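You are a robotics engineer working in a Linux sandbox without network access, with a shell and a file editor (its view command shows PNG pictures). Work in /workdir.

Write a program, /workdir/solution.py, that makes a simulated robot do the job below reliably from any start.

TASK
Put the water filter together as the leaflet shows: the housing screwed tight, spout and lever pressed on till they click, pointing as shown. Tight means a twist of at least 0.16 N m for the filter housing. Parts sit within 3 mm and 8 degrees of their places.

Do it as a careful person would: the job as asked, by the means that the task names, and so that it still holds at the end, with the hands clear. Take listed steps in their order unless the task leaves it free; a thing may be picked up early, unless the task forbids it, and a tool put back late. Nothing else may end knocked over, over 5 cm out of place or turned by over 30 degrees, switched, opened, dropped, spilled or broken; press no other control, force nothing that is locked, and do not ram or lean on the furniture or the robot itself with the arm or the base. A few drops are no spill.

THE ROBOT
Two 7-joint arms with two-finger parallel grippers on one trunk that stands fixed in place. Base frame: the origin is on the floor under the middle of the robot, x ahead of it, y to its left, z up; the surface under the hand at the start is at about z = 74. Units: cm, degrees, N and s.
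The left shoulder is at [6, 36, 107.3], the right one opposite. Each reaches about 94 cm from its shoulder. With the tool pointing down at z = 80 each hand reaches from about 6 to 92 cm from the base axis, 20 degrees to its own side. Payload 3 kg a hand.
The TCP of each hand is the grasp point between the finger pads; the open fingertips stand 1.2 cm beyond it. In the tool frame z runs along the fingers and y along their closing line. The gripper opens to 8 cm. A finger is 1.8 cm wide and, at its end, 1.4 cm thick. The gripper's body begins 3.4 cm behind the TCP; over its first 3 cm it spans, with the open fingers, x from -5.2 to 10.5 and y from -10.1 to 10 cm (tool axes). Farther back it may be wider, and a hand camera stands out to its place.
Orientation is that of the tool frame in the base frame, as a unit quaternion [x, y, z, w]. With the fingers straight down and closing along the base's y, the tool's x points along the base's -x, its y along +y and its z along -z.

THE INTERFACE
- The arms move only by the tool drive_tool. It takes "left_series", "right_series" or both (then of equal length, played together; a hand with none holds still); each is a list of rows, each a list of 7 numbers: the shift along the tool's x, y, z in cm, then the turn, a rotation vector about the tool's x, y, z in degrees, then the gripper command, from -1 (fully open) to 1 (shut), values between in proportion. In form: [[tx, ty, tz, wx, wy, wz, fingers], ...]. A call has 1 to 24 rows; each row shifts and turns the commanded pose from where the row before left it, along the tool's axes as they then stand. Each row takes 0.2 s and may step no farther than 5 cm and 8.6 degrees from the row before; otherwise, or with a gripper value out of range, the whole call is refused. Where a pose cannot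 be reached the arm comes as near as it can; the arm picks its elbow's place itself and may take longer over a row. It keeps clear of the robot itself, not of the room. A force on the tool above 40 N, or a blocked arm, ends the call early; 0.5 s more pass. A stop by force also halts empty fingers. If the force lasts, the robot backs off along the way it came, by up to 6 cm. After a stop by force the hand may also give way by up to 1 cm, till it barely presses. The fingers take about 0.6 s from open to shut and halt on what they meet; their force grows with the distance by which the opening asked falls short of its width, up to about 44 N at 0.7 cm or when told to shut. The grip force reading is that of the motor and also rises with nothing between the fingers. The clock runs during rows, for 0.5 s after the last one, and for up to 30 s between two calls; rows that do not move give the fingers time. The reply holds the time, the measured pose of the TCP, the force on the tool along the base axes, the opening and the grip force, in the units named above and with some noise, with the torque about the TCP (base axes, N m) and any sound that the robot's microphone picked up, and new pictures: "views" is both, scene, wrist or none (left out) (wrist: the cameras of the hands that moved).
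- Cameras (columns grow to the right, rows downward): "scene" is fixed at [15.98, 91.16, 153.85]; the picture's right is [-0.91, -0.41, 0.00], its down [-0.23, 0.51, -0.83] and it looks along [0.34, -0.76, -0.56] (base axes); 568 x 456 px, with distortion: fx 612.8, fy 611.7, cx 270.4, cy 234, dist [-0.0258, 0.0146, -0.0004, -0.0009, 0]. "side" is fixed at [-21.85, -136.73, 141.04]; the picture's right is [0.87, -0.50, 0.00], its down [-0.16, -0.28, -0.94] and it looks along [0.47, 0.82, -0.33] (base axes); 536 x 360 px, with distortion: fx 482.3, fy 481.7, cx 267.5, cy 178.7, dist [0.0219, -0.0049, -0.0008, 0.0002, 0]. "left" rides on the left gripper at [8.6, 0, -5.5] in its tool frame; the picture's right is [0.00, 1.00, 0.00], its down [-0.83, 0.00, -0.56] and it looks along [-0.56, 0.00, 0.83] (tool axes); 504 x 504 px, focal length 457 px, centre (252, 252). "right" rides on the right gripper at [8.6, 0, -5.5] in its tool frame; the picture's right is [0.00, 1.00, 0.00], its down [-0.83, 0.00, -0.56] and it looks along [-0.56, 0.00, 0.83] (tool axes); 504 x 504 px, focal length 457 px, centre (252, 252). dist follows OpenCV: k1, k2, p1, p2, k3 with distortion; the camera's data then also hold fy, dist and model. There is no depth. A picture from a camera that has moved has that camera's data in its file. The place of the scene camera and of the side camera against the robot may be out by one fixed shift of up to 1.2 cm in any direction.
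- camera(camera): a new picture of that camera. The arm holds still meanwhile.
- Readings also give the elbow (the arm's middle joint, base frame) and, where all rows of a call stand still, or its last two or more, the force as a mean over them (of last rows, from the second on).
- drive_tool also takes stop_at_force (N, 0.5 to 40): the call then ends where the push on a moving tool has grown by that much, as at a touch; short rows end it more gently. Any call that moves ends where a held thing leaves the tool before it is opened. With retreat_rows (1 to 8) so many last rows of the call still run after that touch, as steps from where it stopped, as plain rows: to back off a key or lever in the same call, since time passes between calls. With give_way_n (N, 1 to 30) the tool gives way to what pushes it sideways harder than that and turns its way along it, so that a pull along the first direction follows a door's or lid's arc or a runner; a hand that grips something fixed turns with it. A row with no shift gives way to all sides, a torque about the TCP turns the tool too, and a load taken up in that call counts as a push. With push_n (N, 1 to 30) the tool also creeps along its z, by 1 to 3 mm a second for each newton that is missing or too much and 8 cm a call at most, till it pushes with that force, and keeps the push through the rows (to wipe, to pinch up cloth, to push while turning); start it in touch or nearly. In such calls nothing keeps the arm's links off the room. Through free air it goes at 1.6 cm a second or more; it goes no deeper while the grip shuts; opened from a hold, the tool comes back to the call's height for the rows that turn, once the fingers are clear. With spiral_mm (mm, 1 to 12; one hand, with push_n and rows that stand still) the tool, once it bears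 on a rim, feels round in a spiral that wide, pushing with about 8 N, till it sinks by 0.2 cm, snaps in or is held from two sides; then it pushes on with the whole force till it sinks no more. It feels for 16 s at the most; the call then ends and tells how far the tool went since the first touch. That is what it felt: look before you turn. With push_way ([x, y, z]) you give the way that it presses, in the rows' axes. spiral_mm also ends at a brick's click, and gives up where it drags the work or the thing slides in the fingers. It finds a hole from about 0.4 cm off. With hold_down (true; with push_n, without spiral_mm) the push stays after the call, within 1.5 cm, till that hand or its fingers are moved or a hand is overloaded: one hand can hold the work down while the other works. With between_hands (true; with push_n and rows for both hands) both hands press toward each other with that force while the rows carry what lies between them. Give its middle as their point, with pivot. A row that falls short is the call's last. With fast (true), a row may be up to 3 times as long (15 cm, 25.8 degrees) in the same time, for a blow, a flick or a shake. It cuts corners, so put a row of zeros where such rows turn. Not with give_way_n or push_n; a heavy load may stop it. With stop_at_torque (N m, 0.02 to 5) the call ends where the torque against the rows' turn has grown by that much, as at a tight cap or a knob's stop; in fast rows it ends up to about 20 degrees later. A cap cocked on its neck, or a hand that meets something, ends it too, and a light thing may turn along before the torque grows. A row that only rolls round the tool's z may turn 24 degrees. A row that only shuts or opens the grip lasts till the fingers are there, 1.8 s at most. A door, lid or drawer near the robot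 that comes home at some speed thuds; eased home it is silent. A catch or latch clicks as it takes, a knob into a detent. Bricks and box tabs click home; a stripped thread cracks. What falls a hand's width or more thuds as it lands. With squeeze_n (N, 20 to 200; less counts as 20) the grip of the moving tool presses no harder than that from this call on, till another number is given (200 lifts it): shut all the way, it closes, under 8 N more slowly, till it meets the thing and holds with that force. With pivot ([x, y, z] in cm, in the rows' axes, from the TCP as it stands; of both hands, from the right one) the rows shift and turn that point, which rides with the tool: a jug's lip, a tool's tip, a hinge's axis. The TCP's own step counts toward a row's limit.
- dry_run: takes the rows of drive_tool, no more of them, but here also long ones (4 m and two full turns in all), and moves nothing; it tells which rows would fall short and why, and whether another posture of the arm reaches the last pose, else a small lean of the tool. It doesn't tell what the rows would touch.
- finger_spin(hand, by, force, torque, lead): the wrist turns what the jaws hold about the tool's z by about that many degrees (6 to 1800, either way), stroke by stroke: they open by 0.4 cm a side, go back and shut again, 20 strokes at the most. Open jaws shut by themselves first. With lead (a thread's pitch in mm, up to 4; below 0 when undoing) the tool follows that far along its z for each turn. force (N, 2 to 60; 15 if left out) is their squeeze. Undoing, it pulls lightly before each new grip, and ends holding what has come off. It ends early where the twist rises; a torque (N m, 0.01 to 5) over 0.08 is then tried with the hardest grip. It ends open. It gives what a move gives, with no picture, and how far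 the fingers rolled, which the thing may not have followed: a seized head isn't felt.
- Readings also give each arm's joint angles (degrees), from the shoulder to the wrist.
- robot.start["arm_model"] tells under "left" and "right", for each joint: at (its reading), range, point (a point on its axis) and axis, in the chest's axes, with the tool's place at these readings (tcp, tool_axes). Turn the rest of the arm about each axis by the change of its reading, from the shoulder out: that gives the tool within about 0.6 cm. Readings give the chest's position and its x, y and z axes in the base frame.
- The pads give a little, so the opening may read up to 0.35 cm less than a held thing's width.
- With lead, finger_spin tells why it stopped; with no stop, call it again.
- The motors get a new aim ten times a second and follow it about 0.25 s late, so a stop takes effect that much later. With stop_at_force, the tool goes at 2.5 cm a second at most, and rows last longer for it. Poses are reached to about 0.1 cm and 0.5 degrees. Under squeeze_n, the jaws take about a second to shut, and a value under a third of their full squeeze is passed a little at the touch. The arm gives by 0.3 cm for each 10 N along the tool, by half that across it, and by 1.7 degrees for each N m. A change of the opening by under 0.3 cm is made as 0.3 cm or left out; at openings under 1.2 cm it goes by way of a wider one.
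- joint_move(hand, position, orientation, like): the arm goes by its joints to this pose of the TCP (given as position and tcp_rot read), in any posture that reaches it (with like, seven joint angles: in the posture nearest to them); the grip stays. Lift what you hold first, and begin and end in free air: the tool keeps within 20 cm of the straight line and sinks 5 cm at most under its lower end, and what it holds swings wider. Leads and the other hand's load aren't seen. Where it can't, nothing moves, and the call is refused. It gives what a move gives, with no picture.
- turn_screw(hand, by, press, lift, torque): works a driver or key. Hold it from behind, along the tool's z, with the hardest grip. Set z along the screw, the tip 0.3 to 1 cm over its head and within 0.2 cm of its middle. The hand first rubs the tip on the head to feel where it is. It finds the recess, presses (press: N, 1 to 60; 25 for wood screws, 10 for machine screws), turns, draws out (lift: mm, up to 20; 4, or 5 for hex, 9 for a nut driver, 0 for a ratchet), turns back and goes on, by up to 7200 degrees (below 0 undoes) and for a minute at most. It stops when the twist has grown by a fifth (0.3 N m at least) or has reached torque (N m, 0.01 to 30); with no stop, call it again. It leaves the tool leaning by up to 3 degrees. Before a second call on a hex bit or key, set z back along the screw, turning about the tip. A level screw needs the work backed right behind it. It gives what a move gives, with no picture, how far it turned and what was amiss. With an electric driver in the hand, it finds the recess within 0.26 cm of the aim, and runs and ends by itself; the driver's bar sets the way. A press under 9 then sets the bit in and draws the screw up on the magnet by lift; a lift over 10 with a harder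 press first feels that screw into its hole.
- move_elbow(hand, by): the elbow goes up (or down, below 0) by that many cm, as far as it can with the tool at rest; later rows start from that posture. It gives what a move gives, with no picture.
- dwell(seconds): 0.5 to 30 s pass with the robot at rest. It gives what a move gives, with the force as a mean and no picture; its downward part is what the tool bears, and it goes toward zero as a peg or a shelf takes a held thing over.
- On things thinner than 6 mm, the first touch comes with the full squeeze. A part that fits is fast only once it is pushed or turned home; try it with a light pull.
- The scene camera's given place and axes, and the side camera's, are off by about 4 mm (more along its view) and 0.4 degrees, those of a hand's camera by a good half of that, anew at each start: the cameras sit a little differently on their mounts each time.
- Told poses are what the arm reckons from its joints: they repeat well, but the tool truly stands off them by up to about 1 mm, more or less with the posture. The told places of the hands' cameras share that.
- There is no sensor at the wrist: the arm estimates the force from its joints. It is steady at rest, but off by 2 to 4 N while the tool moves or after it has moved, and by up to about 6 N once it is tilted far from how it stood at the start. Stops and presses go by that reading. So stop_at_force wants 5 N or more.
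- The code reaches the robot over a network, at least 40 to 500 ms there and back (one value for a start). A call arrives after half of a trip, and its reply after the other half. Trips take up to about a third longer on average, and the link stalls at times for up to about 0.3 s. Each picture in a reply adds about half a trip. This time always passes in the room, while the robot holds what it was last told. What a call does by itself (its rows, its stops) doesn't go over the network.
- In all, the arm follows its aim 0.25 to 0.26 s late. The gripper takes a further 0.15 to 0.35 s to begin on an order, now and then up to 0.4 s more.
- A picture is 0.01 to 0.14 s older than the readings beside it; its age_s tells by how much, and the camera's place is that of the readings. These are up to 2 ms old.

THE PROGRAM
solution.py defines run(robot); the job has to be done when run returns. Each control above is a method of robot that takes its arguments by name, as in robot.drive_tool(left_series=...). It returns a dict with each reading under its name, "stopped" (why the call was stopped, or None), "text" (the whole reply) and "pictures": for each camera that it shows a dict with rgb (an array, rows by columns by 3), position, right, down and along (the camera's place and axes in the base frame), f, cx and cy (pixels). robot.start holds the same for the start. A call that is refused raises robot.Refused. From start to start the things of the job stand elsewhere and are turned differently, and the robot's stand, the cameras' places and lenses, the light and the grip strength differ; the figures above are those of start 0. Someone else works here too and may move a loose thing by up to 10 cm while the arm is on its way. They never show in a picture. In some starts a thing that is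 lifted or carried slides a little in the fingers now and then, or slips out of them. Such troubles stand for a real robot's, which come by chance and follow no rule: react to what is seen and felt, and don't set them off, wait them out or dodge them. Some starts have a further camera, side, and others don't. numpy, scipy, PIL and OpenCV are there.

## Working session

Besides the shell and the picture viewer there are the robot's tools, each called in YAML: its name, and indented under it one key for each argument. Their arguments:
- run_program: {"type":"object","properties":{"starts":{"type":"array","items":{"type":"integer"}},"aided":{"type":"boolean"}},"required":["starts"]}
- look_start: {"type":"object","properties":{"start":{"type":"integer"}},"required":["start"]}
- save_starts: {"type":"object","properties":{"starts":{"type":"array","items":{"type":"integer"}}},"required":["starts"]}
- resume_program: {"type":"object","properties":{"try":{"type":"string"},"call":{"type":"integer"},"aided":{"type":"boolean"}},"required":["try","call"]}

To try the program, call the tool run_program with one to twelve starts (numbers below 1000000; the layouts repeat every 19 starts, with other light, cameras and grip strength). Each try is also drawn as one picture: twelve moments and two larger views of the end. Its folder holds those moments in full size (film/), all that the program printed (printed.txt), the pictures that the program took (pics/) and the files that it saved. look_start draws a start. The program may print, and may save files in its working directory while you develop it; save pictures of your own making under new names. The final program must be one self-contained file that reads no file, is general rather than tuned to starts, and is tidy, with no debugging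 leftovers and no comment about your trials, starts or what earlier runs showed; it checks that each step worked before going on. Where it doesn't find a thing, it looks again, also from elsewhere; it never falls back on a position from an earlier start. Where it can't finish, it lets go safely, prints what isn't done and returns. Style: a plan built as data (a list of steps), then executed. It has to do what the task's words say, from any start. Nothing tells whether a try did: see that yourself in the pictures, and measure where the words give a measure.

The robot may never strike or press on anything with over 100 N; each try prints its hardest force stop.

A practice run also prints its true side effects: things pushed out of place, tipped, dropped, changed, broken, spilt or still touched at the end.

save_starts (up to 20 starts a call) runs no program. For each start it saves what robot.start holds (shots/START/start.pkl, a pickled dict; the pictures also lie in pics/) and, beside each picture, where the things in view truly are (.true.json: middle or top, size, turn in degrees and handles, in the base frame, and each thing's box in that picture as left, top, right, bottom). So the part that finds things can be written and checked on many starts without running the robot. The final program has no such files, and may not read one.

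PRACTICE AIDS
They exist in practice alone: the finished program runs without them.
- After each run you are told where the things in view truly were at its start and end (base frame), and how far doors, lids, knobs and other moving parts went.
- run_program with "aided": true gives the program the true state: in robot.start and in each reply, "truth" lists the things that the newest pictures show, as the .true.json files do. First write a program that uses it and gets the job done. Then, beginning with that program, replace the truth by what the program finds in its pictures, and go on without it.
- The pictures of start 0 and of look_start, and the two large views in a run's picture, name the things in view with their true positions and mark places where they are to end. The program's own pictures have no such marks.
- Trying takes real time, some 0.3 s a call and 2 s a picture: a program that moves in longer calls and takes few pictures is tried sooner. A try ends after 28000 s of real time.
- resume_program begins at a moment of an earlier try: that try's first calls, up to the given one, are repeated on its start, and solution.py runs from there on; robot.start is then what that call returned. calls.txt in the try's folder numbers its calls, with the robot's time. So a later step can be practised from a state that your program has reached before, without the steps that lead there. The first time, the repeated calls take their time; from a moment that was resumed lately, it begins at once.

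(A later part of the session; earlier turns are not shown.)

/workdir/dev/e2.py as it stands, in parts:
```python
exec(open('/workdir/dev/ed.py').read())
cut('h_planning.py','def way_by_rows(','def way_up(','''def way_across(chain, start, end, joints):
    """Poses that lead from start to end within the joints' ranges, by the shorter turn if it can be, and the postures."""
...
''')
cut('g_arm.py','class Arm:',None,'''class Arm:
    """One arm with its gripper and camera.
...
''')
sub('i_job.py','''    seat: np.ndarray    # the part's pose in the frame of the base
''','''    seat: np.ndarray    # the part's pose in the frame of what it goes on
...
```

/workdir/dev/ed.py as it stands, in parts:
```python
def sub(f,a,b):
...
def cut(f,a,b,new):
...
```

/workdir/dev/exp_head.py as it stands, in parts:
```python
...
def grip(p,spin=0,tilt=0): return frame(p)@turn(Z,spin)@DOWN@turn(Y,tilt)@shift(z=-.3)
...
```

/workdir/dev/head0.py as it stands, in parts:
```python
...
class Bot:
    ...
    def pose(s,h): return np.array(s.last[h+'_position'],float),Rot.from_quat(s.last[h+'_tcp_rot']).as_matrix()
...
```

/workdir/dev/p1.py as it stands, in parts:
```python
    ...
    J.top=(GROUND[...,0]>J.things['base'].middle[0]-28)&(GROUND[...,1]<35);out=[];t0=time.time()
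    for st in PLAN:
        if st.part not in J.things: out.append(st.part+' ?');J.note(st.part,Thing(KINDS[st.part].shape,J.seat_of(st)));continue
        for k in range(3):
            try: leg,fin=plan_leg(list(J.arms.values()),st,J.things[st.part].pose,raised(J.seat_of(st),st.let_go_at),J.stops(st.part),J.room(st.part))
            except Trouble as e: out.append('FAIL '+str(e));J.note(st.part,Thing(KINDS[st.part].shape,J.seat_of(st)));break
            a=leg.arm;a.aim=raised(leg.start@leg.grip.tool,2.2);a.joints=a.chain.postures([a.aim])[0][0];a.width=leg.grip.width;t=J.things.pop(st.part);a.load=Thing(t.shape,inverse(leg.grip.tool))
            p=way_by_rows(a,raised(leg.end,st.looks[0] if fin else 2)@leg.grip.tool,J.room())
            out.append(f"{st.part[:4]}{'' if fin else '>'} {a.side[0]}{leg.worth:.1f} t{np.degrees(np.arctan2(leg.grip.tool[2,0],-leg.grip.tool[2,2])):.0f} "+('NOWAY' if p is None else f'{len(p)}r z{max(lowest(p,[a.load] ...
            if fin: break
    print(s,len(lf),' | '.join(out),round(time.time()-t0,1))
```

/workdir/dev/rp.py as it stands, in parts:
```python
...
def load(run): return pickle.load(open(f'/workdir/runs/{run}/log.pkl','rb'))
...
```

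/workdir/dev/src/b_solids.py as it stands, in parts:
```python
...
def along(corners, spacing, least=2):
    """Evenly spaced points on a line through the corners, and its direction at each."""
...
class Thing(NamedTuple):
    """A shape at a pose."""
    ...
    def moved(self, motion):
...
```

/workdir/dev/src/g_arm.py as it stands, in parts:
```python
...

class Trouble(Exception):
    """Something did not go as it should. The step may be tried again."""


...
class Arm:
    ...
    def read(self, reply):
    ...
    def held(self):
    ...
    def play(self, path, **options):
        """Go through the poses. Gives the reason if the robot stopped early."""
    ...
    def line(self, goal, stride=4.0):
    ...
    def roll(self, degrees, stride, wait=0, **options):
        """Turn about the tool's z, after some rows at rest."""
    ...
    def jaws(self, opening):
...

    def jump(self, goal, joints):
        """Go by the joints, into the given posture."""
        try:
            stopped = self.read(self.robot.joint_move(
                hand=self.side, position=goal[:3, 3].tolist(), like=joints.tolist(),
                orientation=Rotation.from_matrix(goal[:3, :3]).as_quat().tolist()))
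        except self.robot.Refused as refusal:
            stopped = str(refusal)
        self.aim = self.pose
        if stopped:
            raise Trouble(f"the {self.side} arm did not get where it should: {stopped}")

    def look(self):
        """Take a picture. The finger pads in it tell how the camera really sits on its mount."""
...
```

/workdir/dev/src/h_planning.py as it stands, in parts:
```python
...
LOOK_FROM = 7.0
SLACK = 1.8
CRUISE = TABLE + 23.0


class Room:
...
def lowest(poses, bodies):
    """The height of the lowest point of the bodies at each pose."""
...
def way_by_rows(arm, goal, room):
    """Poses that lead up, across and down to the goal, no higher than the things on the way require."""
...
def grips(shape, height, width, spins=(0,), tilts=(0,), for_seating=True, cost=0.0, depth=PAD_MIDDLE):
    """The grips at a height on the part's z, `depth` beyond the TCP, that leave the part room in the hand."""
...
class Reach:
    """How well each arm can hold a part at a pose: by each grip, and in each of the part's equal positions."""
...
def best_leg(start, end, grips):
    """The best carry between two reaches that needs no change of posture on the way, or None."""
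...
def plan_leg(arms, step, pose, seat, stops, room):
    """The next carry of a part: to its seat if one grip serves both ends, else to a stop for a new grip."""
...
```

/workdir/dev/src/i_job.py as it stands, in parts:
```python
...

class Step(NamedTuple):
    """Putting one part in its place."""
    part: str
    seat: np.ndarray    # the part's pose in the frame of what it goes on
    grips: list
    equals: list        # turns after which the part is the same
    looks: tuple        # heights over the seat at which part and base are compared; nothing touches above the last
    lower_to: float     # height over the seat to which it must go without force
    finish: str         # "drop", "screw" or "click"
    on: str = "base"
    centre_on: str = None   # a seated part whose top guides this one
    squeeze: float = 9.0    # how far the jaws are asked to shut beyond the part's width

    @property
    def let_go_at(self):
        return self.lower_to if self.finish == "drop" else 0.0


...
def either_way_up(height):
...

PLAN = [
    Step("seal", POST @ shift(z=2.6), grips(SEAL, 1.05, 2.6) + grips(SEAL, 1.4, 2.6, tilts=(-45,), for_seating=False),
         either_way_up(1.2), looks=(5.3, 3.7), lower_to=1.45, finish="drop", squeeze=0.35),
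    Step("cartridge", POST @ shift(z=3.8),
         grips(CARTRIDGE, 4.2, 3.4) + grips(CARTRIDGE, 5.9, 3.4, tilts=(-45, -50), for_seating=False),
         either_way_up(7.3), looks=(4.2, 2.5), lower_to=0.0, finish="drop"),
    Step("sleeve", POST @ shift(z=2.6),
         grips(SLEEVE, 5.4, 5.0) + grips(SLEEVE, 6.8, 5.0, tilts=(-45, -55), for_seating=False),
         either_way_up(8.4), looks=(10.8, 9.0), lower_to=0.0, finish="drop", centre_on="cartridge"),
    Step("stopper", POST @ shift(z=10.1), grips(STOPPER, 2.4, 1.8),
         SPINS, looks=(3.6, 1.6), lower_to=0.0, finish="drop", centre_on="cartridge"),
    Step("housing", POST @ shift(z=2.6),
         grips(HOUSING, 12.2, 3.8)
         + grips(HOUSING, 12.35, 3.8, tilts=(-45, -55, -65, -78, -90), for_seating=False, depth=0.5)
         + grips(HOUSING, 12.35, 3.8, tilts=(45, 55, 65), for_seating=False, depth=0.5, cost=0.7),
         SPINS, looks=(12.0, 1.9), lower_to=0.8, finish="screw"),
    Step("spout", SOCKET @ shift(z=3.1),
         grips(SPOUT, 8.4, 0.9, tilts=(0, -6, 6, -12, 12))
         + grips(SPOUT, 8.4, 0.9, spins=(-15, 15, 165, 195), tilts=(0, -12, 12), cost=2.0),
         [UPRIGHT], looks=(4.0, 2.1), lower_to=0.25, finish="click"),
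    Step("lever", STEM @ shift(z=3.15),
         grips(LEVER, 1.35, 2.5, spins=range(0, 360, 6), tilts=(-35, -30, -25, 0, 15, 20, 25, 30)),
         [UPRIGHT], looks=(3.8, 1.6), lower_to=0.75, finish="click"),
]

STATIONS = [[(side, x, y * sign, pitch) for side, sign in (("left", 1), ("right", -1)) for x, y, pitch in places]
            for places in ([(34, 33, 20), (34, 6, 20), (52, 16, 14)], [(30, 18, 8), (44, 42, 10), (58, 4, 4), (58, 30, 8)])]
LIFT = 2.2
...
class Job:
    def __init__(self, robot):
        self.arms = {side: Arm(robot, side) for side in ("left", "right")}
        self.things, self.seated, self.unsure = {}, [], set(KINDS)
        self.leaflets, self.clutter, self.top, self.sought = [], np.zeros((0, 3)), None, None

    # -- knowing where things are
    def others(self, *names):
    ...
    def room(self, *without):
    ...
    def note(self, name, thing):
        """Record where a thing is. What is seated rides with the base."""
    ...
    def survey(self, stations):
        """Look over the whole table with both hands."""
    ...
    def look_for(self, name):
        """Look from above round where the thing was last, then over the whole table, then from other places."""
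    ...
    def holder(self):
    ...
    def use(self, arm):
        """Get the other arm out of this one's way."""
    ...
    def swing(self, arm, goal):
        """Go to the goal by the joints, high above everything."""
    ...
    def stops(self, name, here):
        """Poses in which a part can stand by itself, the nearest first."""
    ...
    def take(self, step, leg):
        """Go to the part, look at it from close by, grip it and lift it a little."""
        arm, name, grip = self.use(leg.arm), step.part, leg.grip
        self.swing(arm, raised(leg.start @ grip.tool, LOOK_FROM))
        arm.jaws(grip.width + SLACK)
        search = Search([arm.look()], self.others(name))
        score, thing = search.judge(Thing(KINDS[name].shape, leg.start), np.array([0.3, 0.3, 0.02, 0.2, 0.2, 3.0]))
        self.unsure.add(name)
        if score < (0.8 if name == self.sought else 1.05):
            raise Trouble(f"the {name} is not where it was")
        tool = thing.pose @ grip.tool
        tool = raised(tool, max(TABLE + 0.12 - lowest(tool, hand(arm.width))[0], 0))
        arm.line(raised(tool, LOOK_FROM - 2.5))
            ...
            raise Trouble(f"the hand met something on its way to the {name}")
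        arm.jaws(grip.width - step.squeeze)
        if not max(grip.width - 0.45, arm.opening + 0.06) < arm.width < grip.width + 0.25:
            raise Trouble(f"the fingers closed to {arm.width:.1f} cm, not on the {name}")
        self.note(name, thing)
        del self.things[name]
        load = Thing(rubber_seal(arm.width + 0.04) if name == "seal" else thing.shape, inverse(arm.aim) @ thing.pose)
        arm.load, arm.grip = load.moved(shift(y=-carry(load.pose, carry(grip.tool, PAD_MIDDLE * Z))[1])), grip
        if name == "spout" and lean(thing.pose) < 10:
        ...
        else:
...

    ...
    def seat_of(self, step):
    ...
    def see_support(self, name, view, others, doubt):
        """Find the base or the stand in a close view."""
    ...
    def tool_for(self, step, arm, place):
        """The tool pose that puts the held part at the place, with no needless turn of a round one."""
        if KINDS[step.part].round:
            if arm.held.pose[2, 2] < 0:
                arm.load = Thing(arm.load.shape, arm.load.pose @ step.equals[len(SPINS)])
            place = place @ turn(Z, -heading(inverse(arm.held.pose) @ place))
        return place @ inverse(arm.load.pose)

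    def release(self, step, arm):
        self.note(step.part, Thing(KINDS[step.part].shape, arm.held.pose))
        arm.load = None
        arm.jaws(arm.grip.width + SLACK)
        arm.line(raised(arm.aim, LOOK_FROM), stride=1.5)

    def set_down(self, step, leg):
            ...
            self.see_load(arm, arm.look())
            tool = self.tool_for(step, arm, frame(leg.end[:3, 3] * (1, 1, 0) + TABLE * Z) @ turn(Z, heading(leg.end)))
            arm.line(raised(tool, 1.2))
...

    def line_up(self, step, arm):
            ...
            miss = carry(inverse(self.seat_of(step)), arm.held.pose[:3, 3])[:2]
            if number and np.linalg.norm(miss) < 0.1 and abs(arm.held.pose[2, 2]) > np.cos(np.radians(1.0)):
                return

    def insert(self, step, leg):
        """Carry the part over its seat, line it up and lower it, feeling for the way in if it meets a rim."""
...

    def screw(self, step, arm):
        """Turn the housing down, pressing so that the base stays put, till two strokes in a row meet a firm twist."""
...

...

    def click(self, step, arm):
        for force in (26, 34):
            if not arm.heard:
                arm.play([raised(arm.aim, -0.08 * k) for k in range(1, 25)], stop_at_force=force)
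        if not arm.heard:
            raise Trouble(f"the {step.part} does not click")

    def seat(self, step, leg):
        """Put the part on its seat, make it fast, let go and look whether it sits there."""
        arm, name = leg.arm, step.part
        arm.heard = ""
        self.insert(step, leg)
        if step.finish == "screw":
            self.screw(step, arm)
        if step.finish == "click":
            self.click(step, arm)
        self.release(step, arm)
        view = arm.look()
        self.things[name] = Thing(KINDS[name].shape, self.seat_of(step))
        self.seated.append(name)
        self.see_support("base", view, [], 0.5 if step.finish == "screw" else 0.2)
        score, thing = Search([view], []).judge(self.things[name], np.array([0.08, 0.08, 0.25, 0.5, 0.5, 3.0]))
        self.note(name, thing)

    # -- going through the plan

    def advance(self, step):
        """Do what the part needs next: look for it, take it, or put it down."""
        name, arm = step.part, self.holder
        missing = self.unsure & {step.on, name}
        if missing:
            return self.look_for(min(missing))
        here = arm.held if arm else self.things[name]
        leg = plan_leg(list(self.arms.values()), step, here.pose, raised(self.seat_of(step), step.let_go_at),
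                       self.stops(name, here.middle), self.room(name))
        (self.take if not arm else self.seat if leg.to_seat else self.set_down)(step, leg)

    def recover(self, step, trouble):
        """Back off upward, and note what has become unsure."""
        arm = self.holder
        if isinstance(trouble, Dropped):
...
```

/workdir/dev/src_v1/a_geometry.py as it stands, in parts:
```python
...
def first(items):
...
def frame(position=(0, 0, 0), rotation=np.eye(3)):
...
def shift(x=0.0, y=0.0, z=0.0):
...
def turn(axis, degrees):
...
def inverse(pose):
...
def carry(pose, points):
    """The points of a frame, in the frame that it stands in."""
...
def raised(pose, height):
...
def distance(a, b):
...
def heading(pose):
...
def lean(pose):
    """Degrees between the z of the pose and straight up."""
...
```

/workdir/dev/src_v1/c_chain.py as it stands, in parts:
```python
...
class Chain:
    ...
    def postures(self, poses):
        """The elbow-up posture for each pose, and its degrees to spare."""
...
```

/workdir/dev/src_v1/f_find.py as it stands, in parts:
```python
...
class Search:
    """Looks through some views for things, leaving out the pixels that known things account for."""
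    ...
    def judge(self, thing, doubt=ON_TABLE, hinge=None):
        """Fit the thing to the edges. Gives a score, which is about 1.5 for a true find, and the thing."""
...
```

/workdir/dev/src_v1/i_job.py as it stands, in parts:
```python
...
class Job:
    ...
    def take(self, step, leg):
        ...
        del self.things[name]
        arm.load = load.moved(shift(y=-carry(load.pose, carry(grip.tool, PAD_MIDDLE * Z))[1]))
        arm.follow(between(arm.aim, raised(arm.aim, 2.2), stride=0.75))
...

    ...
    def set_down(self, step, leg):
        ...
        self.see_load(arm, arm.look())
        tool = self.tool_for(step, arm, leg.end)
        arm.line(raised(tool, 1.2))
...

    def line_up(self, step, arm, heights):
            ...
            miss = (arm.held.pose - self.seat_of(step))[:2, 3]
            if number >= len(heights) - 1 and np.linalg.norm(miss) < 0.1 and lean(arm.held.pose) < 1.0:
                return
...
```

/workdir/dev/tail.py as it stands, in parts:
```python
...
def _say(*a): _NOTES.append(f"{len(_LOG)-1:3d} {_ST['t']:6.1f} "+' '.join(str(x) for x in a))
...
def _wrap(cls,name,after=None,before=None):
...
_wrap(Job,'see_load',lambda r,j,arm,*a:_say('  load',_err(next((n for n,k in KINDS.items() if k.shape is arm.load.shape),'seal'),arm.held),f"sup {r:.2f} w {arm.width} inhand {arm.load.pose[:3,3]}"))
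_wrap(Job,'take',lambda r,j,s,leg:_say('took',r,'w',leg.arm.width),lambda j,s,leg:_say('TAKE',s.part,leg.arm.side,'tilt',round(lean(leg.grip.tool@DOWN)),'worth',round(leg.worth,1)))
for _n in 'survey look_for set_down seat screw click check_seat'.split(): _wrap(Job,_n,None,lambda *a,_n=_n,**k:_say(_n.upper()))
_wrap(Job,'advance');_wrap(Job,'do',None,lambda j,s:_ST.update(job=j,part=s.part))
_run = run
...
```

```bash
cd /workdir/dev && cat > e3.py <<'E'
exec(open('/workdir/dev/ed.py').read())
cut('i_job.py','class Step(','SPINS =','''class Put(NamedTuple):
    """Putting one part in its place."""
    part: str
    seat: np.ndarray        # the part's pose in the frame of what it goes on
    grips: list
    equals: list            # turns after which the part is the same
    looks: tuple            # heights over the seat at which part and seat are compared; nothing touches above the last
    lower_to: float = 0.0   # height over the seat to which it must go without force
    clicks: bool = False    # whether it is then pressed home, or let go
    on: str = "base"
    centre_on: str = None   # a seated part whose top guides this one
    squeeze: float = 9.0    # how far the jaws are asked to shut beyond the part's width

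    @property
    def let_go_at(self):
        return 0.0 if self.clicks else self.lower_to

    def __str__(self):
        return f"press the {self.part} on till it clicks" if self.clicks else f"put the {self.part} on"


class Tighten(NamedTuple):
    """Screwing a part down by its knob, pressing on it so that the base does not turn along."""
    part: str
    knob: Grip
    pitch: float            # cm a turn
    travel: float           # cm from where the thread takes to where the part bears
    push: float             # N
    twist: float            # N m

    def __str__(self):
        return f"screw the {self.part} tight"


''')
cut('i_job.py','PLAN = [','STATIONS =','''PLAN = [
    Put("seal", POST @ shift(z=2.6),
        grips(SEAL, 1.05, 2.6) + grips(SEAL, 1.4, 2.6, tilts=(-45,), for_seating=False),
        either_way_up(1.2), looks=(5.3, 3.7), lower_to=1.45, squeeze=0.35),
    Put("cartridge", POST @ shift(z=3.8),
        grips(CARTRIDGE, 4.2, 3.4) + grips(CARTRIDGE, 5.9, 3.4, tilts=(-45, -50), for_seating=False),
        either_way_up(7.3), looks=(4.2, 2.5)),
    Put("sleeve", POST @ shift(z=2.6),
        grips(SLEEVE, 5.4, 5.0) + grips(SLEEVE, 6.8, 5.0, tilts=(-45, -55), for_seating=False),
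        either_way_up(8.4), looks=(10.8, 9.0), centre_on="cartridge"),
    Put("stopper", POST @ shift(z=10.1), grips(STOPPER, 2.4, 1.8), SPINS, looks=(3.6, 1.6), centre_on="cartridge"),
    Put("housing", POST @ shift(z=3.4),
        grips(HOUSING, 12.2, 3.8)
        + grips(HOUSING, 12.35, 3.8, tilts=(-45, -55, -65, -78, -90), for_seating=False, depth=0.5)
        + grips(HOUSING, 12.35, 3.8, tilts=(45, 55, 65), for_seating=False, depth=0.5, cost=0.7),
        SPINS, looks=(11.2, 1.1)),
    Tighten("housing", first(grips(HOUSING, 12.4, 3.8)), pitch=0.3, travel=0.75, push=16, twist=0.3),
    Put("spout", SOCKET @ shift(z=3.1),
        grips(SPOUT, 8.4, 0.9, tilts=(0, -6, 6, -12, 12))
        + grips(SPOUT, 8.4, 0.9, spins=(-15, 15, 165, 195), tilts=(0, -12, 12), cost=2.0),
        [UPRIGHT], looks=(4.0, 2.1), lower_to=0.25, clicks=True),
    Put("lever", STEM @ shift(z=3.15),
        grips(LEVER, 1.35, 2.5, spins=range(0, 360, 6), tilts=(-35, -30, -25, 0, 15, 20, 25, 30)),
        [UPRIGHT], looks=(3.8, 1.6), lower_to=0.75, clicks=True),
]

''')
sub('i_job.py','''            if arm.held.pose[2, 2] < 0:
                arm.load = Thing(arm.load.shape, arm.load.pose @ step.equals[len(SPINS)])
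''','')
sub('i_job.py','self.tool_for(step, arm, frame(leg.end[:3, 3] * (1, 1, 0) + TABLE * Z) @ turn(Z, heading(leg.end)))','self.tool_for(step, arm, leg.end)')
sub('i_job.py',"abs(arm.held.pose[2, 2]) > np.cos(np.radians(1.0))","lean(arm.held.pose) < 1.0")
sub('i_job.py','''        arm.jaws(grip.width + SLACK)
        search = Search([arm.look()], self.others(name))''','''        arm.grip = grip
        arm.jaws(grip.width + SLACK)
        search = Search([arm.look()], self.others(name))''')
sub('i_job.py','''        arm.jaws(grip.width - step.squeeze)
        if not max(grip.width - 0.45, arm.opening + 0.06) < arm.width < grip.width + 0.25:
            raise Trouble(f"the fingers closed to {arm.width:.1f} cm, not on the {name}")
''','''        arm.close_on(name, step.squeeze)
''')
sub('i_job.py','arm.load, arm.grip = load.moved(shift(y=-carry(load.pose, carry(grip.tool, PAD_MIDDLE * Z))[1])), grip','arm.load = load.moved(shift(y=-carry(load.pose, carry(grip.tool, PAD_MIDDLE * Z))[1]))')
sub('g_arm.py','''    def jump(self''','''    def close_on(self, name, squeeze=9.0):
        """Shut the jaws by `squeeze` beyond the width of the grip, and check that they meet the part."""
        self.jaws(self.grip.width - squeeze)
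        if not max(self.grip.width - 0.45, self.opening + 0.06) < self.width < self.grip.width + 0.25:
            raise Trouble(f"the fingers closed to {self.width:.1f} cm, not on the {name}")

    def let_go(self):
        self.load = None
        self.jaws(self.grip.width + SLACK)

    def jump(self''')
sub('g_arm.py','''class Trouble(''','''SLACK = 1.8


class Trouble(''')
sub('h_planning.py','SLACK = 1.8\n','')
sub('i_job.py','''        arm.load = None
        arm.jaws(arm.grip.width + SLACK)
        arm.line(raised(arm.aim, LOOK_FROM), stride=1.5)''','''        arm.let_go()
        arm.line(raised(arm.aim, LOOK_FROM), stride=1.5)''')
sub('i_job.py','''        arm.grip = grip
        arm.jaws(grip.width + SLACK)
''','''        arm.grip = grip
        arm.let_go()
''')
sub('i_job.py','self.top, self.sought = [], np.zeros((0, 3)), None, None','self.top, self.sought = [], np.zeros((0, 3)), None, None\n        self.turned = 0.0')
cut('i_job.py','    def screw(',None,'''    def click(self, step, arm):
        for force in (26, 34):
            if not arm.heard:
                arm.play([raised(arm.aim, -0.08 * k) for k in range(1, 25)], stop_at_force=force)
        if not arm.heard:
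            raise Trouble(f"the {step.part} does not click")

    def seat(self, step, leg):
        """Put the part on its seat, let go and look whether it sits there."""
        arm, name = leg.arm, step.part
        arm.heard = ""
        self.insert(step, leg)
        if step.clicks:
            self.click(step, arm)
        self.release(step, arm)
        self.things[name] = Thing(KINDS[name].shape, self.seat_of(step))
        self.seated.append(name)
        self.check_seat(name, arm.look(), 0.2)

    def check_seat(self, name, view, doubt):
        self.see_support("base", view, [], doubt)
        score, thing = Search([view], []).judge(self.things[name], np.array([0.08, 0.08, 0.15, 0.5, 0.5, 3.0]))
        self.note(name, thing)

    def put(self, step):
        """Do what the part needs next: look for it, take it, or put it down. True once it is seated."""
        name, arm = step.part, self.holder
        if self.unsure & {"base", name}:
            self.look_for(min(self.unsure & {"base", name}))
        elif name not in self.seated:
            here = arm.held if arm else self.things[name]
            leg = plan_leg(list(self.arms.values()), step, here.pose, raised(self.seat_of(step), step.let_go_at),
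                           self.stops(name, here.middle), self.room(name))
            (self.take if not arm else self.seat if leg.to_seat else self.set_down)(step, leg)
        return name in self.seated

    # -- screwing

    def knob_of(self, step, arm):
        """The tool pose on the knob of the part as far as it is screwed down, with the wrist as it stands."""
        seat = next(other.seat for other in PLAN if other.part == step.part)
        tool = raised(self.things["base"].pose @ seat, -step.pitch * self.turned / 360) @ step.knob.tool
        return tool @ turn(Z, heading(inverse(tool) @ arm.aim))

    def grip_anew(self, step, arm):
        """Turn the open hand back as far as the wrist goes, clear of the part, and grip the knob."""
        arm.line(raised(self.knob_of(step, arm), 0.5))
        arm.roll(arm.chain.low[6] + 12 - arm.joints[6], 22)
        arm.line(self.knob_of(step, arm))
        arm.close_on(step.part)

    def tighten(self, step):
        """Turn the part in strokes, slowly near the end, till two strokes in a row meet the twist."""
        if "base" in self.unsure:
            self.look_for("base")
        part = self.things[step.part]
        arm = min(self.arms.values(), key=lambda arm: distance(arm.aim, part.pose))
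        arm.grip = step.knob
        if distance(arm.aim, raised(self.knob_of(step, arm), LOOK_FROM)) > 3:
            leg = best_leg(*[Reach([arm], part.pose, SPINS, [step.knob], self.room(step.part))] * 2, [step.knob])
            self.swing(self.use(arm), raised(leg.start @ step.knob.tool, LOOK_FROM))
            arm.let_go()
            self.see_support("base", arm.look(), [], 0.35)
        self.grip_anew(step, arm)
        expected, firm_strokes = 360 * step.travel / step.pitch, 0
        while firm_strokes < 2:
            if self.turned > expected + 400:
                raise Trouble(f"the {step.part} does not get tight")
            if arm.chain.high[6] - arm.joints[6] < 30:
                arm.play([raised(arm.aim, 0.05 * step.push * (firm_strokes == 0))])
                arm.let_go()
                arm.aim = arm.pose
                self.grip_anew(step, arm)
            free_run, before = expected - 140 - self.turned, arm.joints[6]
            rate, stroke = (2, 20) if firm_strokes else (4, 80) if free_run < 30 else (10, min(free_run, 200))
            stopped = arm.roll(min(stroke, arm.chain.high[6] - 8 - before), rate, wait=4,
                               push_n=step.push, stop_at_torque=step.twist)
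            self.turned += arm.joints[6] - before
            firm_strokes = firm_strokes + 1 if stopped else 0
        arm.let_go()
        arm.line(raised(arm.aim, LOOK_FROM), stride=1.5)
        self.things[step.part] = part.moved(shift(z=-step.travel))
        self.check_seat(step.part, arm.look(), 0.5)
        return True

    # -- going through the plan

    def recover(self, step, trouble):
        """Note what has become unsure, and back off upward."""
        if isinstance(trouble, Dropped):
            self.things[step.part], self.holder.load = Thing(KINDS[step.part].shape, self.holder.held.pose), None
            self.unsure.add(step.part)
        for arm in self.arms.values():
            if arm.aim[2, 3] < CRUISE:
                if arm.grip and not arm.load:
                    arm.let_go()
                arm.line(raised(arm.aim, 4), stride=1.5)

    def do(self, step):
        work, troubles = self.put if isinstance(step, Put) else self.tighten, 0
        while True:
            try:
                if work(step):
                    return
            except Trouble as trouble:
                troubles += 1
                if troubles > 6:
                    raise
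                self.recover(step, trouble)


def run(robot):
    job = Job(robot)
    job.survey(STATIONS[0])
    for step in PLAN:
        job.do(step)
    for arm in job.arms.values():
        job.use(arm)
''')
s=open('tail.py').read()
s=s.replace("'survey look_for set_down seat screw click check_seat'","'survey look_for set_down seat tighten click check_seat'").replace("_wrap(Job,'advance');","_wrap(Job,'put');")
s=s.replace("_say('took',r,'w',leg.arm.width)","None")
open('tail.py','w').write(s)
s=open('p1.py').read()
i=s.index('    for st in PLAN');s=s[:i]+'''    for st in PLAN:
        if not isinstance(st,Put): J.things['housing']=J.things['housing'].moved(shift(z=-.8));continue
        if st.part not in J.things: out.append(st.part+' ?');J.note(st.part,Thing(KINDS[st.part].shape,J.seat_of(st)));continue
        for k in range(3):
            try:
                t=J.things[st.part];A=list(J.arms.values());seat=raised(J.seat_of(st),st.let_go_at)
                leg=plan_leg(A,st,t.pose,seat,J.stops(st.part,t.middle),J.room(st.part));w=leg.worth
                a=leg.arm;a.aim=raised(leg.start@leg.grip.tool,2.2);a.joints=a.chain.postures([a.aim])[0][0];a.width=leg.grip.width;t=J.things.pop(st.part);a.load=Thing(t.shape,inverse(leg.grip.tool));a.grip=leg.grip
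                leg=plan_leg(A,st,a.held.pose,seat,J.stops(st.part,t.middle),J.room(st.part));fin=leg.to_seat
            except Trouble as e: out.append('FAIL '+str(e));J.note(st.part,Thing(KINDS[st.part].shape,J.seat_of(st)));[setattr(a,'load',None) for a in A];break
            p=way_by_rows(a,raised(leg.end,st.looks[0]-st.let_go_at if fin else 2)@leg.grip.tool,J.room())
            out.append(f"{st.part[:4]}{'' if fin else '>'} {a.side[0]}{w:.1f} t{np.degrees(np.arctan2(leg.grip.tool[2,0],-leg.grip.tool[2,2])):.0f} "+('NOWAY' if p is None else f'{len(p)}r z{max(lowest(p,[a.load]))-74:.0f}'));J.note(st.part,Thing(t.shape,leg.end));a.load=None
            if fin: break
    print(s,' | '.join(out),round(time.time()-t0,1))
'''
open('p1.py','w').write(s)
E
python e3.py && ./build.sh && (python p1.py 0 10 > /tmp/a.txt 2>&1 & python p1.py 10 19 > /tmp/b.txt 2>&1; wait; cat /tmp/a.txt /tmp/b.txt | cut -c1-250)
```

```text
1607 ../solution.py
Traceback (most recent call last):
  File "/workdir/dev/p1.py", line 2, in <module>
    exec(open('/workdir/dev/lib.py').read());print('import',time.time()-t0,[len(s.grips) for s in PLAN])
                                                                                ^^^^^^^
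AttributeError: 'Tighten' object has no attribute 'grips'
Traceback (most recent call last):
  File "/workdir/dev/p1.py", line 2, in <module>
    exec(open('/workdir/dev/lib.py').read());print('import',time.time()-t0,[len(s.grips) for s in PLAN])
                                                                                ^^^^^^^
AttributeError: 'Tighten' object has no attribute 'grips'
```

```bash
cd /workdir/dev && sed -i 's/\[len(s.grips) for s in PLAN\]/""/' p1.py && (python p1.py 0 10 > /tmp/a.txt 2>&1 & python p1.py 10 19 > /tmp/b.txt 2>&1; wait; cat /tmp/a.txt /tmp/b.txt | sed 's/.*stop [lr][0-9.]* t-0 [0-9]*r z[0-9]* |//' | cut -c1-250; grep -c 'FAIL\|NOWAY' /tmp/a.txt /tmp/b.txt)
```

```text
import 0.8885557651519775 
 hous> r3.1 t-78 31r z10 | hous r6.0 t-0 15r z15 | spou l4.5 t-0 19r z7 | leve r4.7 t20 9r z9 8.1
 hous> r4.0 t-45 43r z11 | hous l6.0 t-0 14r z15 | spou l5.2 t-0 13r z7 | leve r4.0 t20 21r z9 9.7
 hous> r3.9 t-55 33r z11 | hous l6.0 t-0 14r z15 | spou l5.2 t-0 13r z7 | leve l4.1 t20 20r z13 8.1
 hous> r2.3 t65 18r z11 | hous r6.0 t-0 14r z15 | spou l3.8 t-0 30r z15 | leve l4.6 t20 18r z17 8.9
 hous> r4.0 t-45 27r z11 | hous r6.1 t-0 11r z15 | spou r4.3 t-0 29r z15 | leve l4.0 t15 22r z17 9.8
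 hous> l4.3 t-45 26r z11 | hous r6.1 t-0 14r z15 | spou l5.4 t-0 11r z7 | leve r3.9 t20 22r z17 8.2
 hous> r4.2 t-65 17r z11 | hous r6.0 t-0 15r z15 | spou l4.3 t-0 10r z7 | leve r4.1 t20 17r z7 8.0
 hous> r4.1 t-45 31r z11 | hous r6.0 t-0 14r z15 | spou r5.0 t-0 14r z7 | leve r2.5 t30 34r z17 9.5
 hous> r2.5 t-90 20r z10 | hous r6.0 t-0 19r z15 | spou l4.7 t-0 17r z7 | leve> r5.2 t-0 25r z12 | leve r4.5 t20 11r z7 14.0
 hous> r3.4 t-78 29r z10 | hous l6.0 t-0 14r z15 | spou l4.7 t-0 25r z17 | leve r3.8 t20 31r z17 9.2
import 0.9060525894165039 
 hous> r3.7 t-65 33r z11 | hous l6.0 t-0 16r z15 | spou l4.1 t-0 21r z7 | leve r4.5 t15 15r z17 8.3
 hous> l4.2 t-55 25r z11 | hous l6.0 t-0 15r z15 | spou r5.1 t-0 12r z7 | leve l3.8 t20 31r z17 8.3
 hous> r3.8 t-45 55r z11 | hous r6.1 t-0 12r z15 | spou l4.7 t-0 23r z13 | leve r3.3 t30 41r z17 11.7
 hous> r3.9 t-45 57r z11 | hous r6.1 t-0 11r z15 | spou r2.2 t-0 26r z7 | leve l3.9 t20 16r z17 11.0
 hous> r4.0 t-45 54r z11 | hous r6.0 t-0 14r z15 | spou l5.3 t-0 12r z7 | leve> r5.8 t-0 9r z2 | leve l3.4 t20 22r z17 14.6
 hous> r4.4 t-45 20r z11 | hous r6.0 t-0 14r z15 | spou l4.8 t-0 15r z7 | leve l3.7 t-25 14r z7 8.4
 hous> r3.0 t-78 23r z10 | hous r6.0 t-0 12r z15 | spou r3.8 t-0 32r z15 | leve l4.5 t20 15r z17 8.4
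 hous> r4.1 t-45 33r z11 | hous r6.0 t-0 15r z15 | spou l5.3 t-0 11r z7 | leve l3.3 t20 40r z17 10.3
 hous> l4.1 t-45 44r z11 | hous r6.0 t-0 14r z15 | spou l4.9 t-0 21r z17 | leve r3.8 t20 31r z17 11.6
/tmp/a.txt:0
/tmp/b.txt:0
```

```bash
cd /workdir/dev && cat > n.sh <<'E'
#!/bin/bash
# n.sh run-dir [pattern]: condensed notes
cat /workdir/runs/$1/notes.txt | sed 's/drive_tool//; s/stopped in row//; s/stop_at_//; s/(right hand)//; s/(left hand)//; s/the torque grew by.*| heard/TQ |/; s/the force on the tool changed.*| heard/FO |/; s/heard None//; s/true yaw/Y/; s/| None//g; s/, .push_way.: [^]]*]//' | grep -E "${2:-.}" | cut -c1-${3:-230}
E
chmod +x n.sh
```

```text
(no output)
```

run_program:
  starts: [61,62,63]
  aided: true

```text
start 61: the program ran to its end; ended at 396 s after 213 calls; force stops 0; side effects: none; picture: runs/026_start61/film.png
truly, at the start (base frame, cm): water filter base middle [66.1, 0.2, 76.9], turned 83.0 degrees; rubber seal middle [54.9, 9.0, 74.6], turned 79.0 degrees; carbon cartridge middle [49.5, 15.0, 77.6], turned 80.0 degrees; pleated sleeve middle [79.4, 17.3, 78.2], turned -88.0 degrees; cartridge stopper middle [44.3, -18.5, 75.3], turned -99.0 degrees; filter housing middle [72.2, -20.0, 77.6], turned -78.0 degrees; filter spout middle [57.7, -22.8, 81.1], turned -76.0 degrees; filter lever middle [54.8, 18.6, 74.9], turned -14.0 degrees; spout stand middle [56.5, -18.3, 75.3], turned -76.0 degrees; divider middle [51.5, -47.9, 77.0], turned -180.0 degrees; sesame brittle packet middle [58.5, 36.8, 75.3], turned -2.0 degrees; divider middle [51.5, -52.1, 77.0], turned -180.0 degrees; divider rack middle [51.5, -50.0, 75.1], turned -90.0 degrees; upper tier middle [67.5, -45.0, 75.6], turned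 -180.0 degrees
truly, at the end (base frame, cm): water filter base middle [66.1, -0.1, 76.9], turned 83.0 degrees; rubber seal middle [66.6, -3.4, 77.2], turned 78.0 degrees; carbon cartridge middle [66.6, -3.4, 81.4], turned 73.0 degrees; pleated sleeve middle [66.7, -3.4, 80.8], turned -96.0 degrees; cartridge stopper middle [66.7, -3.4, 85.5], turned -92.0 degrees; filter housing middle [66.6, -3.4, 83.1], turned 129.0 degrees; filter spout middle [66.1, 7.7, 83.0], turned 83.0 degrees; filter lever middle [71.2, 3.8, 78.0], turned 83.0 degrees; divider middle [51.5, -52.1, 77.0], turned -180.0 degrees; divider middle [51.5, -47.9, 77.0], turned -180.0 degrees; teal mailer right front ear middle [45.6, 53.4, 74.1], turned to -0.0 degrees (shut 90.0, open 0.0); divider rack middle [51.5, -50.0, 75.1], turned -90.0 degrees; teal mailer front wall middle [45.5, 64.0, 74.1], turned to 0.0 degrees (shut 90.0, open 0.0); teal mailer right outer wall middle [53.5, 52.8, 74.1], turned to -0.0 degrees (shut 90.0, open 0.0); teal mailer right wall top middle [53.5, 49.8, 74.1], turned to 0.0 degrees (shut 90.0, open 0.0); teal mailer right inner wall middle [53.5, 46.9, 74.1], turned to 0.0 degrees (shut 90.0, open 0.0)
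truly, parts that move: teal mailer right front ear turns from 90 (shut) to 0 (open) degrees: -0 at the start, -0 to -0 on the way, -0 at the end; teal mailer front wall turns from 90 (shut) to 0 (open) degrees: 0 at the start, 0 to 0 on the way, 0 at the end; teal mailer right outer wall turns from 90 (shut) to 0 (open) degrees: -0 at the start, -0 to -0 on the way, -0 at the end; teal mailer right wall top turns from 90 (shut) to 0 (open) degrees: 0 at the start, 0 to 0 on the way, 0 at the end; teal mailer right inner wall turns from 90 (shut) to 0 (open) degrees: 0 at the start, 0 to 0 on the way, 0 at the end; teal mailer right back ear turns from 90 (shut) to 0 (open) degrees: 0 at the start, 0 to 0 on the way, 0 at the end; teal mailer right lid wing turns from 90 (shut) to 0 (open) degrees: 0 at the start, 0 to 0 on the way, 0 at the end

start 62: the program ran to its end; ended at 18 s after 15 calls; force stops 0; side effects: none; picture: runs/026_start62/film.png
truly, at the start (base frame, cm): water filter base middle [55.6, -5.0, 76.9], turned -76.0 degrees; rubber seal middle [61.2, 21.6, 74.6], turned -30.0 degrees; carbon cartridge middle [66.8, 28.8, 77.6], turned 51.0 degrees; pleated sleeve middle [33.7, 27.1, 78.2], turned 13.0 degrees; cartridge stopper middle [55.3, -20.6, 75.3], turned -56.0 degrees; filter housing middle [37.8, 7.3, 77.6], turned -90.0 degrees; filter spout middle [38.6, -23.5, 81.1], turned -81.0 degrees; filter lever middle [53.0, 13.5, 74.9], turned -172.0 degrees; upper tier middle [57.5, -40.0, 75.6], turned -180.0 degrees; divider middle [41.5, -42.9, 77.0], turned -180.0 degrees; divider middle [41.5, -47.1, 77.0], turned -180.0 degrees; divider rack middle [41.5, -45.0, 75.1], turned -90.0 degrees; inner lid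 middle [57.5, -49.5, 74.9], turned -180.0 degrees; spout stand middle [37.8, -18.8, 75.3], turned -81.0 degrees; leaflet middle [76.8, -9.3, 87.3], turned -95.0 degrees; sesame brittle packet middle [48.5, 41.8, 75.3], turned -2.0 degrees
truly, at the end (base frame, cm): water filter base middle [55.6, -5.0, 76.9], turned -76.0 degrees; rubber seal middle [61.2, 21.6, 74.6], turned -30.0 degrees; carbon cartridge middle [66.8, 28.8, 77.6], turned 51.0 degrees; pleated sleeve middle [33.7, 27.1, 78.2], turned 13.0 degrees; cartridge stopper middle [55.3, -20.6, 75.3], turned -56.0 degrees; filter housing middle [37.8, 7.3, 77.6], turned -90.0 degrees; filter spout middle [38.6, -23.5, 81.1], turned -81.0 degrees; filter lever middle [53.0, 13.5, 74.9], turned -172.0 degrees; teal mailer right inner wall middle [43.5, 51.9, 74.1], turned to 0.0 degrees (shut 90.0, open 0.0); teal mailer right front ear middle [35.6, 58.4, 74.1], turned to -0.0 degrees (shut 90.0, open 0.0); teal mailer right outer wall middle [43.5, 57.8, 74.1], turned to -0.0 degrees (shut 90.0, open 0.0); sesame brittle packet middle [48.5, 41.8, 75.3], turned -2.0 degrees; teal mailer right back ear middle [51.4, 58.4, 74.1], turned to 0.0 degrees (shut 90.0, open 0.0); teal mailer front wall middle [35.5, 69.0, 74.1], turned to 0.0 degrees (shut 90.0, open 0.0); teal mailer middle [43.5, 69.0, 74.1], turned -90.0 degrees; leaflet middle [76.8, -9.3, 87.3], turned -95.0 degrees
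truly, parts that move: teal mailer right inner wall turns from 90 (shut) to 0 (open) degrees: 0 at the start, 0 to 0 on the way, 0 at the end; teal mailer right front ear turns from 90 (shut) to 0 (open) degrees: -0 at the start, -0 to -0 on the way, -0 at the end; teal mailer right outer wall turns from 90 (shut) to 0 (open) degrees: -0 at the start, -0 to -0 on the way, -0 at the end; teal mailer right back ear turns from 90 (shut) to 0 (open) degrees: 0 at the start, 0 to 0 on the way, 0 at the end; teal mailer front wall turns from 90 (shut) to 0 (open) degrees: 0 at the start, 0 to 0 on the way, 0 at the end; teal mailer back wall turns from 90 (shut) to 0 (open) degrees: -0 at the start, -0 to -0 on the way, -0 at the end
o arm can take the {step.part} as it lies")
<run_path>.Trouble: no arm can take the seal as it lies

start 63: the program ran to its end; ended at 370 s after 216 calls; force stops 0; side effects: none; picture: runs/026_start63/film.png
truly, at the start (base frame, cm): water filter base middle [67.5, -3.3, 76.9], turned -130.0 degrees; rubber seal middle [43.4, 10.4, 74.6], turned -156.0 degrees; carbon cartridge middle [61.1, 21.6, 77.6], turned 40.0 degrees; pleated sleeve middle [49.1, -1.5, 78.2], turned -163.0 degrees; cartridge stopper middle [44.5, -10.7, 75.3], turned -49.0 degrees; filter housing middle [71.3, -22.5, 77.6], turned 109.0 degrees; filter spout middle [56.8, -27.3, 81.1], turned -91.0 degrees; filter lever middle [49.8, 13.2, 74.9], turned 127.0 degrees; spout stand middle [56.8, -22.6, 75.3], turned -91.0 degrees; sesame brittle packet middle [58.5, 41.8, 75.3], turned -2.0 degrees; divider middle [51.5, -42.9, 77.0], turned -180.0 degrees; divider middle [51.5, -47.1, 77.0], turned -180.0 degrees; upper tier middle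 [67.5, -40.0, 75.6], turned -180.0 degrees; divider rack middle [51.5, -45.0, 75.1], turned -90.0 degrees; teal mailer right inner wall middle [53.5, 51.8, 74.1], turned to 0.0 degrees (shut 90.0, open 0.0); inner lid middle [67.5, -49.5, 74.9], turned -180.0 degrees
truly, at the end (base frame, cm): water filter base middle [67.3, -2.9, 76.9], turned -134.0 degrees; rubber seal middle [69.0, 0.1, 77.2], turned -165.0 degrees; carbon cartridge middle [69.0, 0.1, 81.4], turned 44.0 degrees; pleated sleeve middle [69.0, 0.2, 80.8], turned -163.0 degrees; cartridge stopper middle [69.0, 0.2, 85.5], turned -47.0 degrees; filter housing middle [69.0, 0.1, 83.1], turned 106.0 degrees; filter spout middle [62.6, -9.0, 83.0], turned -135.0 degrees; filter lever middle [61.0, -2.9, 78.0], turned -140.0 degrees; divider middle [51.5, -47.1, 77.0], turned -180.0 degrees; divider middle [51.5, -42.9, 77.0], turned -180.0 degrees; teal mailer right front ear middle [45.6, 58.4, 74.1], turned to -0.0 degrees (shut 90.0, open 0.0); divider rack middle [51.5, -45.0, 75.1], turned -90.0 degrees; teal mailer right inner wall middle [53.5, 51.8, 74.1], turned to 0.0 degrees (shut 90.0, open 0.0); teal mailer right wall top middle [53.5, 54.8, 74.1], turned to 0.0 degrees (shut 90.0, open 0.0); teal mailer right outer wall middle [53.5, 57.7, 74.1], turned to -0.0 degrees (shut 90.0, open 0.0); teal mailer front wall middle [45.5, 69.0, 74.1], turned to 0.0 degrees (shut 90.0, open 0.0)
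truly, parts that move: teal mailer right inner wall turns from 90 (shut) to 0 (open) degrees: 0 at the start, 0 to 0 on the way, 0 at the end; teal mailer right wall top turns from 90 (shut) to 0 (open) degrees: 0 at the start, 0 to 0 on the way, 0 at the end; teal mailer right front ear turns from 90 (shut) to 0 (open) degrees: -0 at the start, -0 to -0 on the way, -0 at the end; teal mailer right outer wall turns from 90 (shut) to 0 (open) degrees: -0 at the start, -0 to -0 on the way, -0 at the end; teal mailer front wall turns from 90 (shut) to 0 (open) degrees: 0 at the start, 0 to 0 on the way, 0 at the end; teal mailer right back ear turns from 90 (shut) to 0 (open) degrees: 0 at the start, 0 to 0 on the way, 0 at the end
```

```bash
cd /workdir/dev; for s in 61 62 63; do echo == $s; ./n.sh 026_start$s 'TROUBLE|MOVED|SLID|spiral|TQ|lever|spout|CLICK|Error' | tail -n +3; done
```

```text
== 61
 31   56.1    *  {'push_n': 8, 'spiral_mm': 4} |  3 : it sank and bears again, or is held fro |  z 79.02 F [-0.4, 1.5, 1.6] T [-0.21, 0.16, 0.02] w 2.49 j7 52.8 base [66.0, -0.2] 83.0 seal [-3.3  0.1  4.3] y1 t4
157  292.1    *  {'push_n': 16, 'torque': 0.3} |  8 : TQ  z 89.37 F [-0.5, 4.0, 0.4] T [-0.3, -0.07, -0.09] w 3.83 j7 94.5 base [66.1, 0.0] 83.0 housing [-3.3 -0.   9.1] y45 t0
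164  303.3    *  {'push_n': 16, 'torque': 0.3} |  6 : TQ  z 89.42 F [-1.6, 0.9, 1.6] T [-0.29, -0.03, 0.02] w 3.83 j7 -173.9 base [66.1, -0.1] 83.0 housing [-3.2  0.   9.1] y46 t0
167  306.3 TAKE spout right tilt 0 worth 4.3
175  324.4   note spout [ 57.63 -22.8   81.09] h-75.5 l3.0 ERR [-0.07  0.   -0.01] Y -76.0 tilt 3 sup 0.58 score 1.33
177  326.9   load spout [ 57.6  -22.51  83.52] h-75.3 l0.2 ERR [-0.    0.09  0.02] Y -75.0 tilt 0 sup 1.05 w 0.9 inhand [-0.  -0.   8.7]
180  335.2   load spout [66.18  7.62 86.93] h82.4 l0.3 ERR [ 0.08 -0.08  0.03] Y 83.0 tilt 0 sup 1.19 w 0.9 inhand [ 0.02 -0.01  8.7 ]
183  338.3   load spout [66.15  7.63 85.04] h83.0 l0.3 ERR [ 0.05 -0.07  0.04] Y 83.0 tilt 0 sup 1.18 w 0.9 inhand [-0.02  0.01  8.7 ]
185  342.3 CLICK
186  346.7    *  {'force': 26} |  18 : FO | snap z 85.94 F [-2.5, -0.4, 2.2] T [-0.01, 0.07, -0.05] w 0.9 j7 -37.1 base [66.1, -0.1] 83.0 spout [7.7 1.9 9. ] y0 t0
186  346.7   note spout [66.12  7.66 83.12] h83.1 l0.3 ERR [ 0.02 -0.04 -1.88] Y 83.0 tilt 0 sup 0.44 score 0.93
189  350.0   note spout [66.21  7.64 82.98] h81.8 l0.2 ERR [ 0.11 -0.06 -0.02] Y 83.0 tilt 0 sup 0.61 score 1.12
189  350.0 TAKE lever left tilt 15 worth 4.0
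198  366.3   note lever [54.87 18.66 74.89] h-14.3 l0.0 ERR [ 0.07  0.06 -0.01] Y -14.0 tilt 0 sup 0.59 score 1.33
200  367.6   load lever [54.87 18.71 77.15] h-14.5 l1.6 ERR [-0.03  0.01  0.05] Y -14.0 tilt 0 sup 1.41 w 2.38 inhand [-0.32  0.    1.6 ]
202  375.0   load lever [71.29  3.85 81.99] h82.6 l0.9 ERR [-0.01 -0.05  0.09] Y 84.0 tilt 1 sup 1.56 w 2.38 inhand [-0.34 -0.    1.6 ]
205  378.4   load lever [71.21  3.86 79.54] h82.9 l0.6 ERR [0.01 0.06 0.04] Y 84.0 tilt 2 sup 1.56 w 2.38 inhand [-0.32  0.01  1.6 ]
207  381.5 CLICK
208  387.2    *  {'force': 26} |  24 : FO | snap z 78.77 F [-1.7, 0.3, 1.7] T [0.02, -0.14, 0.24] w 2.38 j7 32.2 base [66.1, -0.1] 83.0 lever [ 4.5 -3.7  4. ] y0 t0
208  387.2   note lever [71.12  3.81 78.06] h82.2 l0.6 ERR [-0.08  0.01 -1.44] Y 84.0 tilt 2 sup 0.21 score 0.53
211  390.2   note lever [71.26  3.86 77.9 ] h82.9 l0.1 ERR [ 0.06  0.06 -0.1 ] Y 83.0 tilt 0 sup 0.55 score 1.30
== 62
 15   17.4 TROUBLE in put no arm can take the seal as it lies
 15   17.4 TROUBLE in put no arm can take the seal as it lies
 15   17.4 TROUBLE in put no arm can take the seal as it lies
 15   17.4 TROUBLE in put no arm can take the seal as it lies
 15   17.4 TROUBLE in put no arm can take the seal as it lies
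 15   17.4 TROUBLE in put no arm can take the seal as it lies
 15   17.4 TROUBLE in put no arm can take the seal as it lies
== 63
122  196.9   SLID housing [-0.09  0.2   0.17] tilt 0 z 82.7 w 3.8
156  274.0    *  {'push_n': 16, 'torque': 0.3} |  11 : TQ  z 89.3 F [-0.5, 0.8, 1.6] T [0.01, -0.07, -0.22] w 3.85 j7 91.3 base [67.4, -3.0] -133.0 housing [-3.3  0.   9.1] y-119 t0
163  284.9    *  {'push_n': 16, 'torque': 0.3} |  7 : TQ  z 89.32 F [-3.3, 0.6, -0.2] T [-0.08, -0.16, -0.1] w 3.83 j7 -172.5 base [67.3, -2.9] -134.0 housing [-3.3  0.   9.1] y-120 t0
166  287.6 TAKE spout left tilt 0 worth 4.5
175  305.6   note spout [ 56.82 -27.23  81.09] h-89.0 l3.0 ERR [ 0.02  0.07 -0.01] Y -91.0 tilt 3 sup 0.62 score 1.14
177  308.0   load spout [ 56.79 -26.91  83.38] h-89.2 l0.2 ERR [-0.01  0.09  0.08] Y -91.0 tilt 0 sup 1.02 w 0.9 inhand [0.09 0.   8.7 ]
179  311.3   load spout [62.63 -8.86 87.  ] h-133.8 l0.5 ERR [0.03 0.04 0.1 ] Y -135.0 tilt 0 sup 1.26 w 0.9 inhand [ 0.12 -0.03  8.7 ]
182  314.7   load spout [62.7  -9.03 85.12] h-133.8 l0.4 ERR [0.1  0.07 0.02] Y -135.0 tilt 1 sup 1.31 w 0.9 inhand [ 0.11 -0.03  8.7 ]
184  316.4   load spout [62.61 -8.96 85.12] h-133.8 l0.2 ERR [0.11 0.04 0.12] Y -135.0 tilt 0 sup 1.28 w 0.9 inhand [ 0.1  -0.02  8.7 ]
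186  320.4 CLICK
187  325.4    *  {'force': 26} |  21 : FO | snap z 85.92 F [-2.0, 1.2, 4.2] T [0.07, 0.02, -0.04] w 0.9 j7 -92.7 base [67.3, -2.9] -134.0 spout [7.7 1.8 9. ] y-1 t0
187  325.4   note spout [62.65 -9.07 83.1 ] h-133.3 l0.5 ERR [ 0.15 -0.07 -1.9 ] Y -135.0 tilt 0 sup 0.46 score 1.07
190  328.5   note spout [62.58 -9.02 83.02] h-134.2 l0.1 ERR [-0.02 -0.02  0.02] Y -135.0 tilt 0 sup 0.61 score 1.07
190  328.5 TAKE lever right tilt 20 worth 4.2
199  345.0   note lever [49.61 13.29 74.9 ] h131.6 l0.0 ERR [-0.19  0.09 -0.  ] Y 127.0 tilt 0 sup 0.43 score 1.16
201  346.2   load lever [49.57 13.3  77.19] h131.5 l0.9 ERR [-0.13  0.1   0.09] Y 127.0 tilt 1 sup 1.28 w 2.4 inhand [-0.45 -0.01  1.56]
203  351.5   load lever [60.78 -3.01 81.86] h-133.7 l0.1 ERR [-0.12 -0.01  0.06] Y -139.0 tilt 2 sup 1.29 w 2.4 inhand [-0.45 -0.01  1.56]
206  354.8   load lever [60.98 -2.81 79.62] h-134.2 l0.4 ERR [-0.02 -0.01  0.12] Y -139.0 tilt 1 sup 1.27 w 2.4 inhand [-0.43 -0.01  1.56]
208  356.1   load lever [60.94 -2.88 79.65] h-134.0 l0.3 ERR [-0.06  0.02  0.05] Y -139.0 tilt 2 sup 1.26 w 2.4 inhand [-0.43 -0.02  1.57]
210  359.1 CLICK
211  363.1    *  {'force': 26} |  17 : FO | snap z 78.77 F [-1.5, -0.6, 2.0] T [0.14, -0.17, -0.05] w 2.4 j7 -80.6 base [67.3, -2.9] -134.0 lever [ 4.3 -3.7  4. ] y-6 t2
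211  363.1   note lever [60.87 -2.83 78.05] h-134.6 l0.6 ERR [-0.13  0.07 -1.55] Y -139.0 tilt 2 sup 0.23 score 0.61
214  365.9   note lever [60.92 -2.82 77.92] h-135.0 l0.1 ERR [-0.08  0.08 -0.08] Y -140.0 tilt 0 sup 0.43 score 1.11
```

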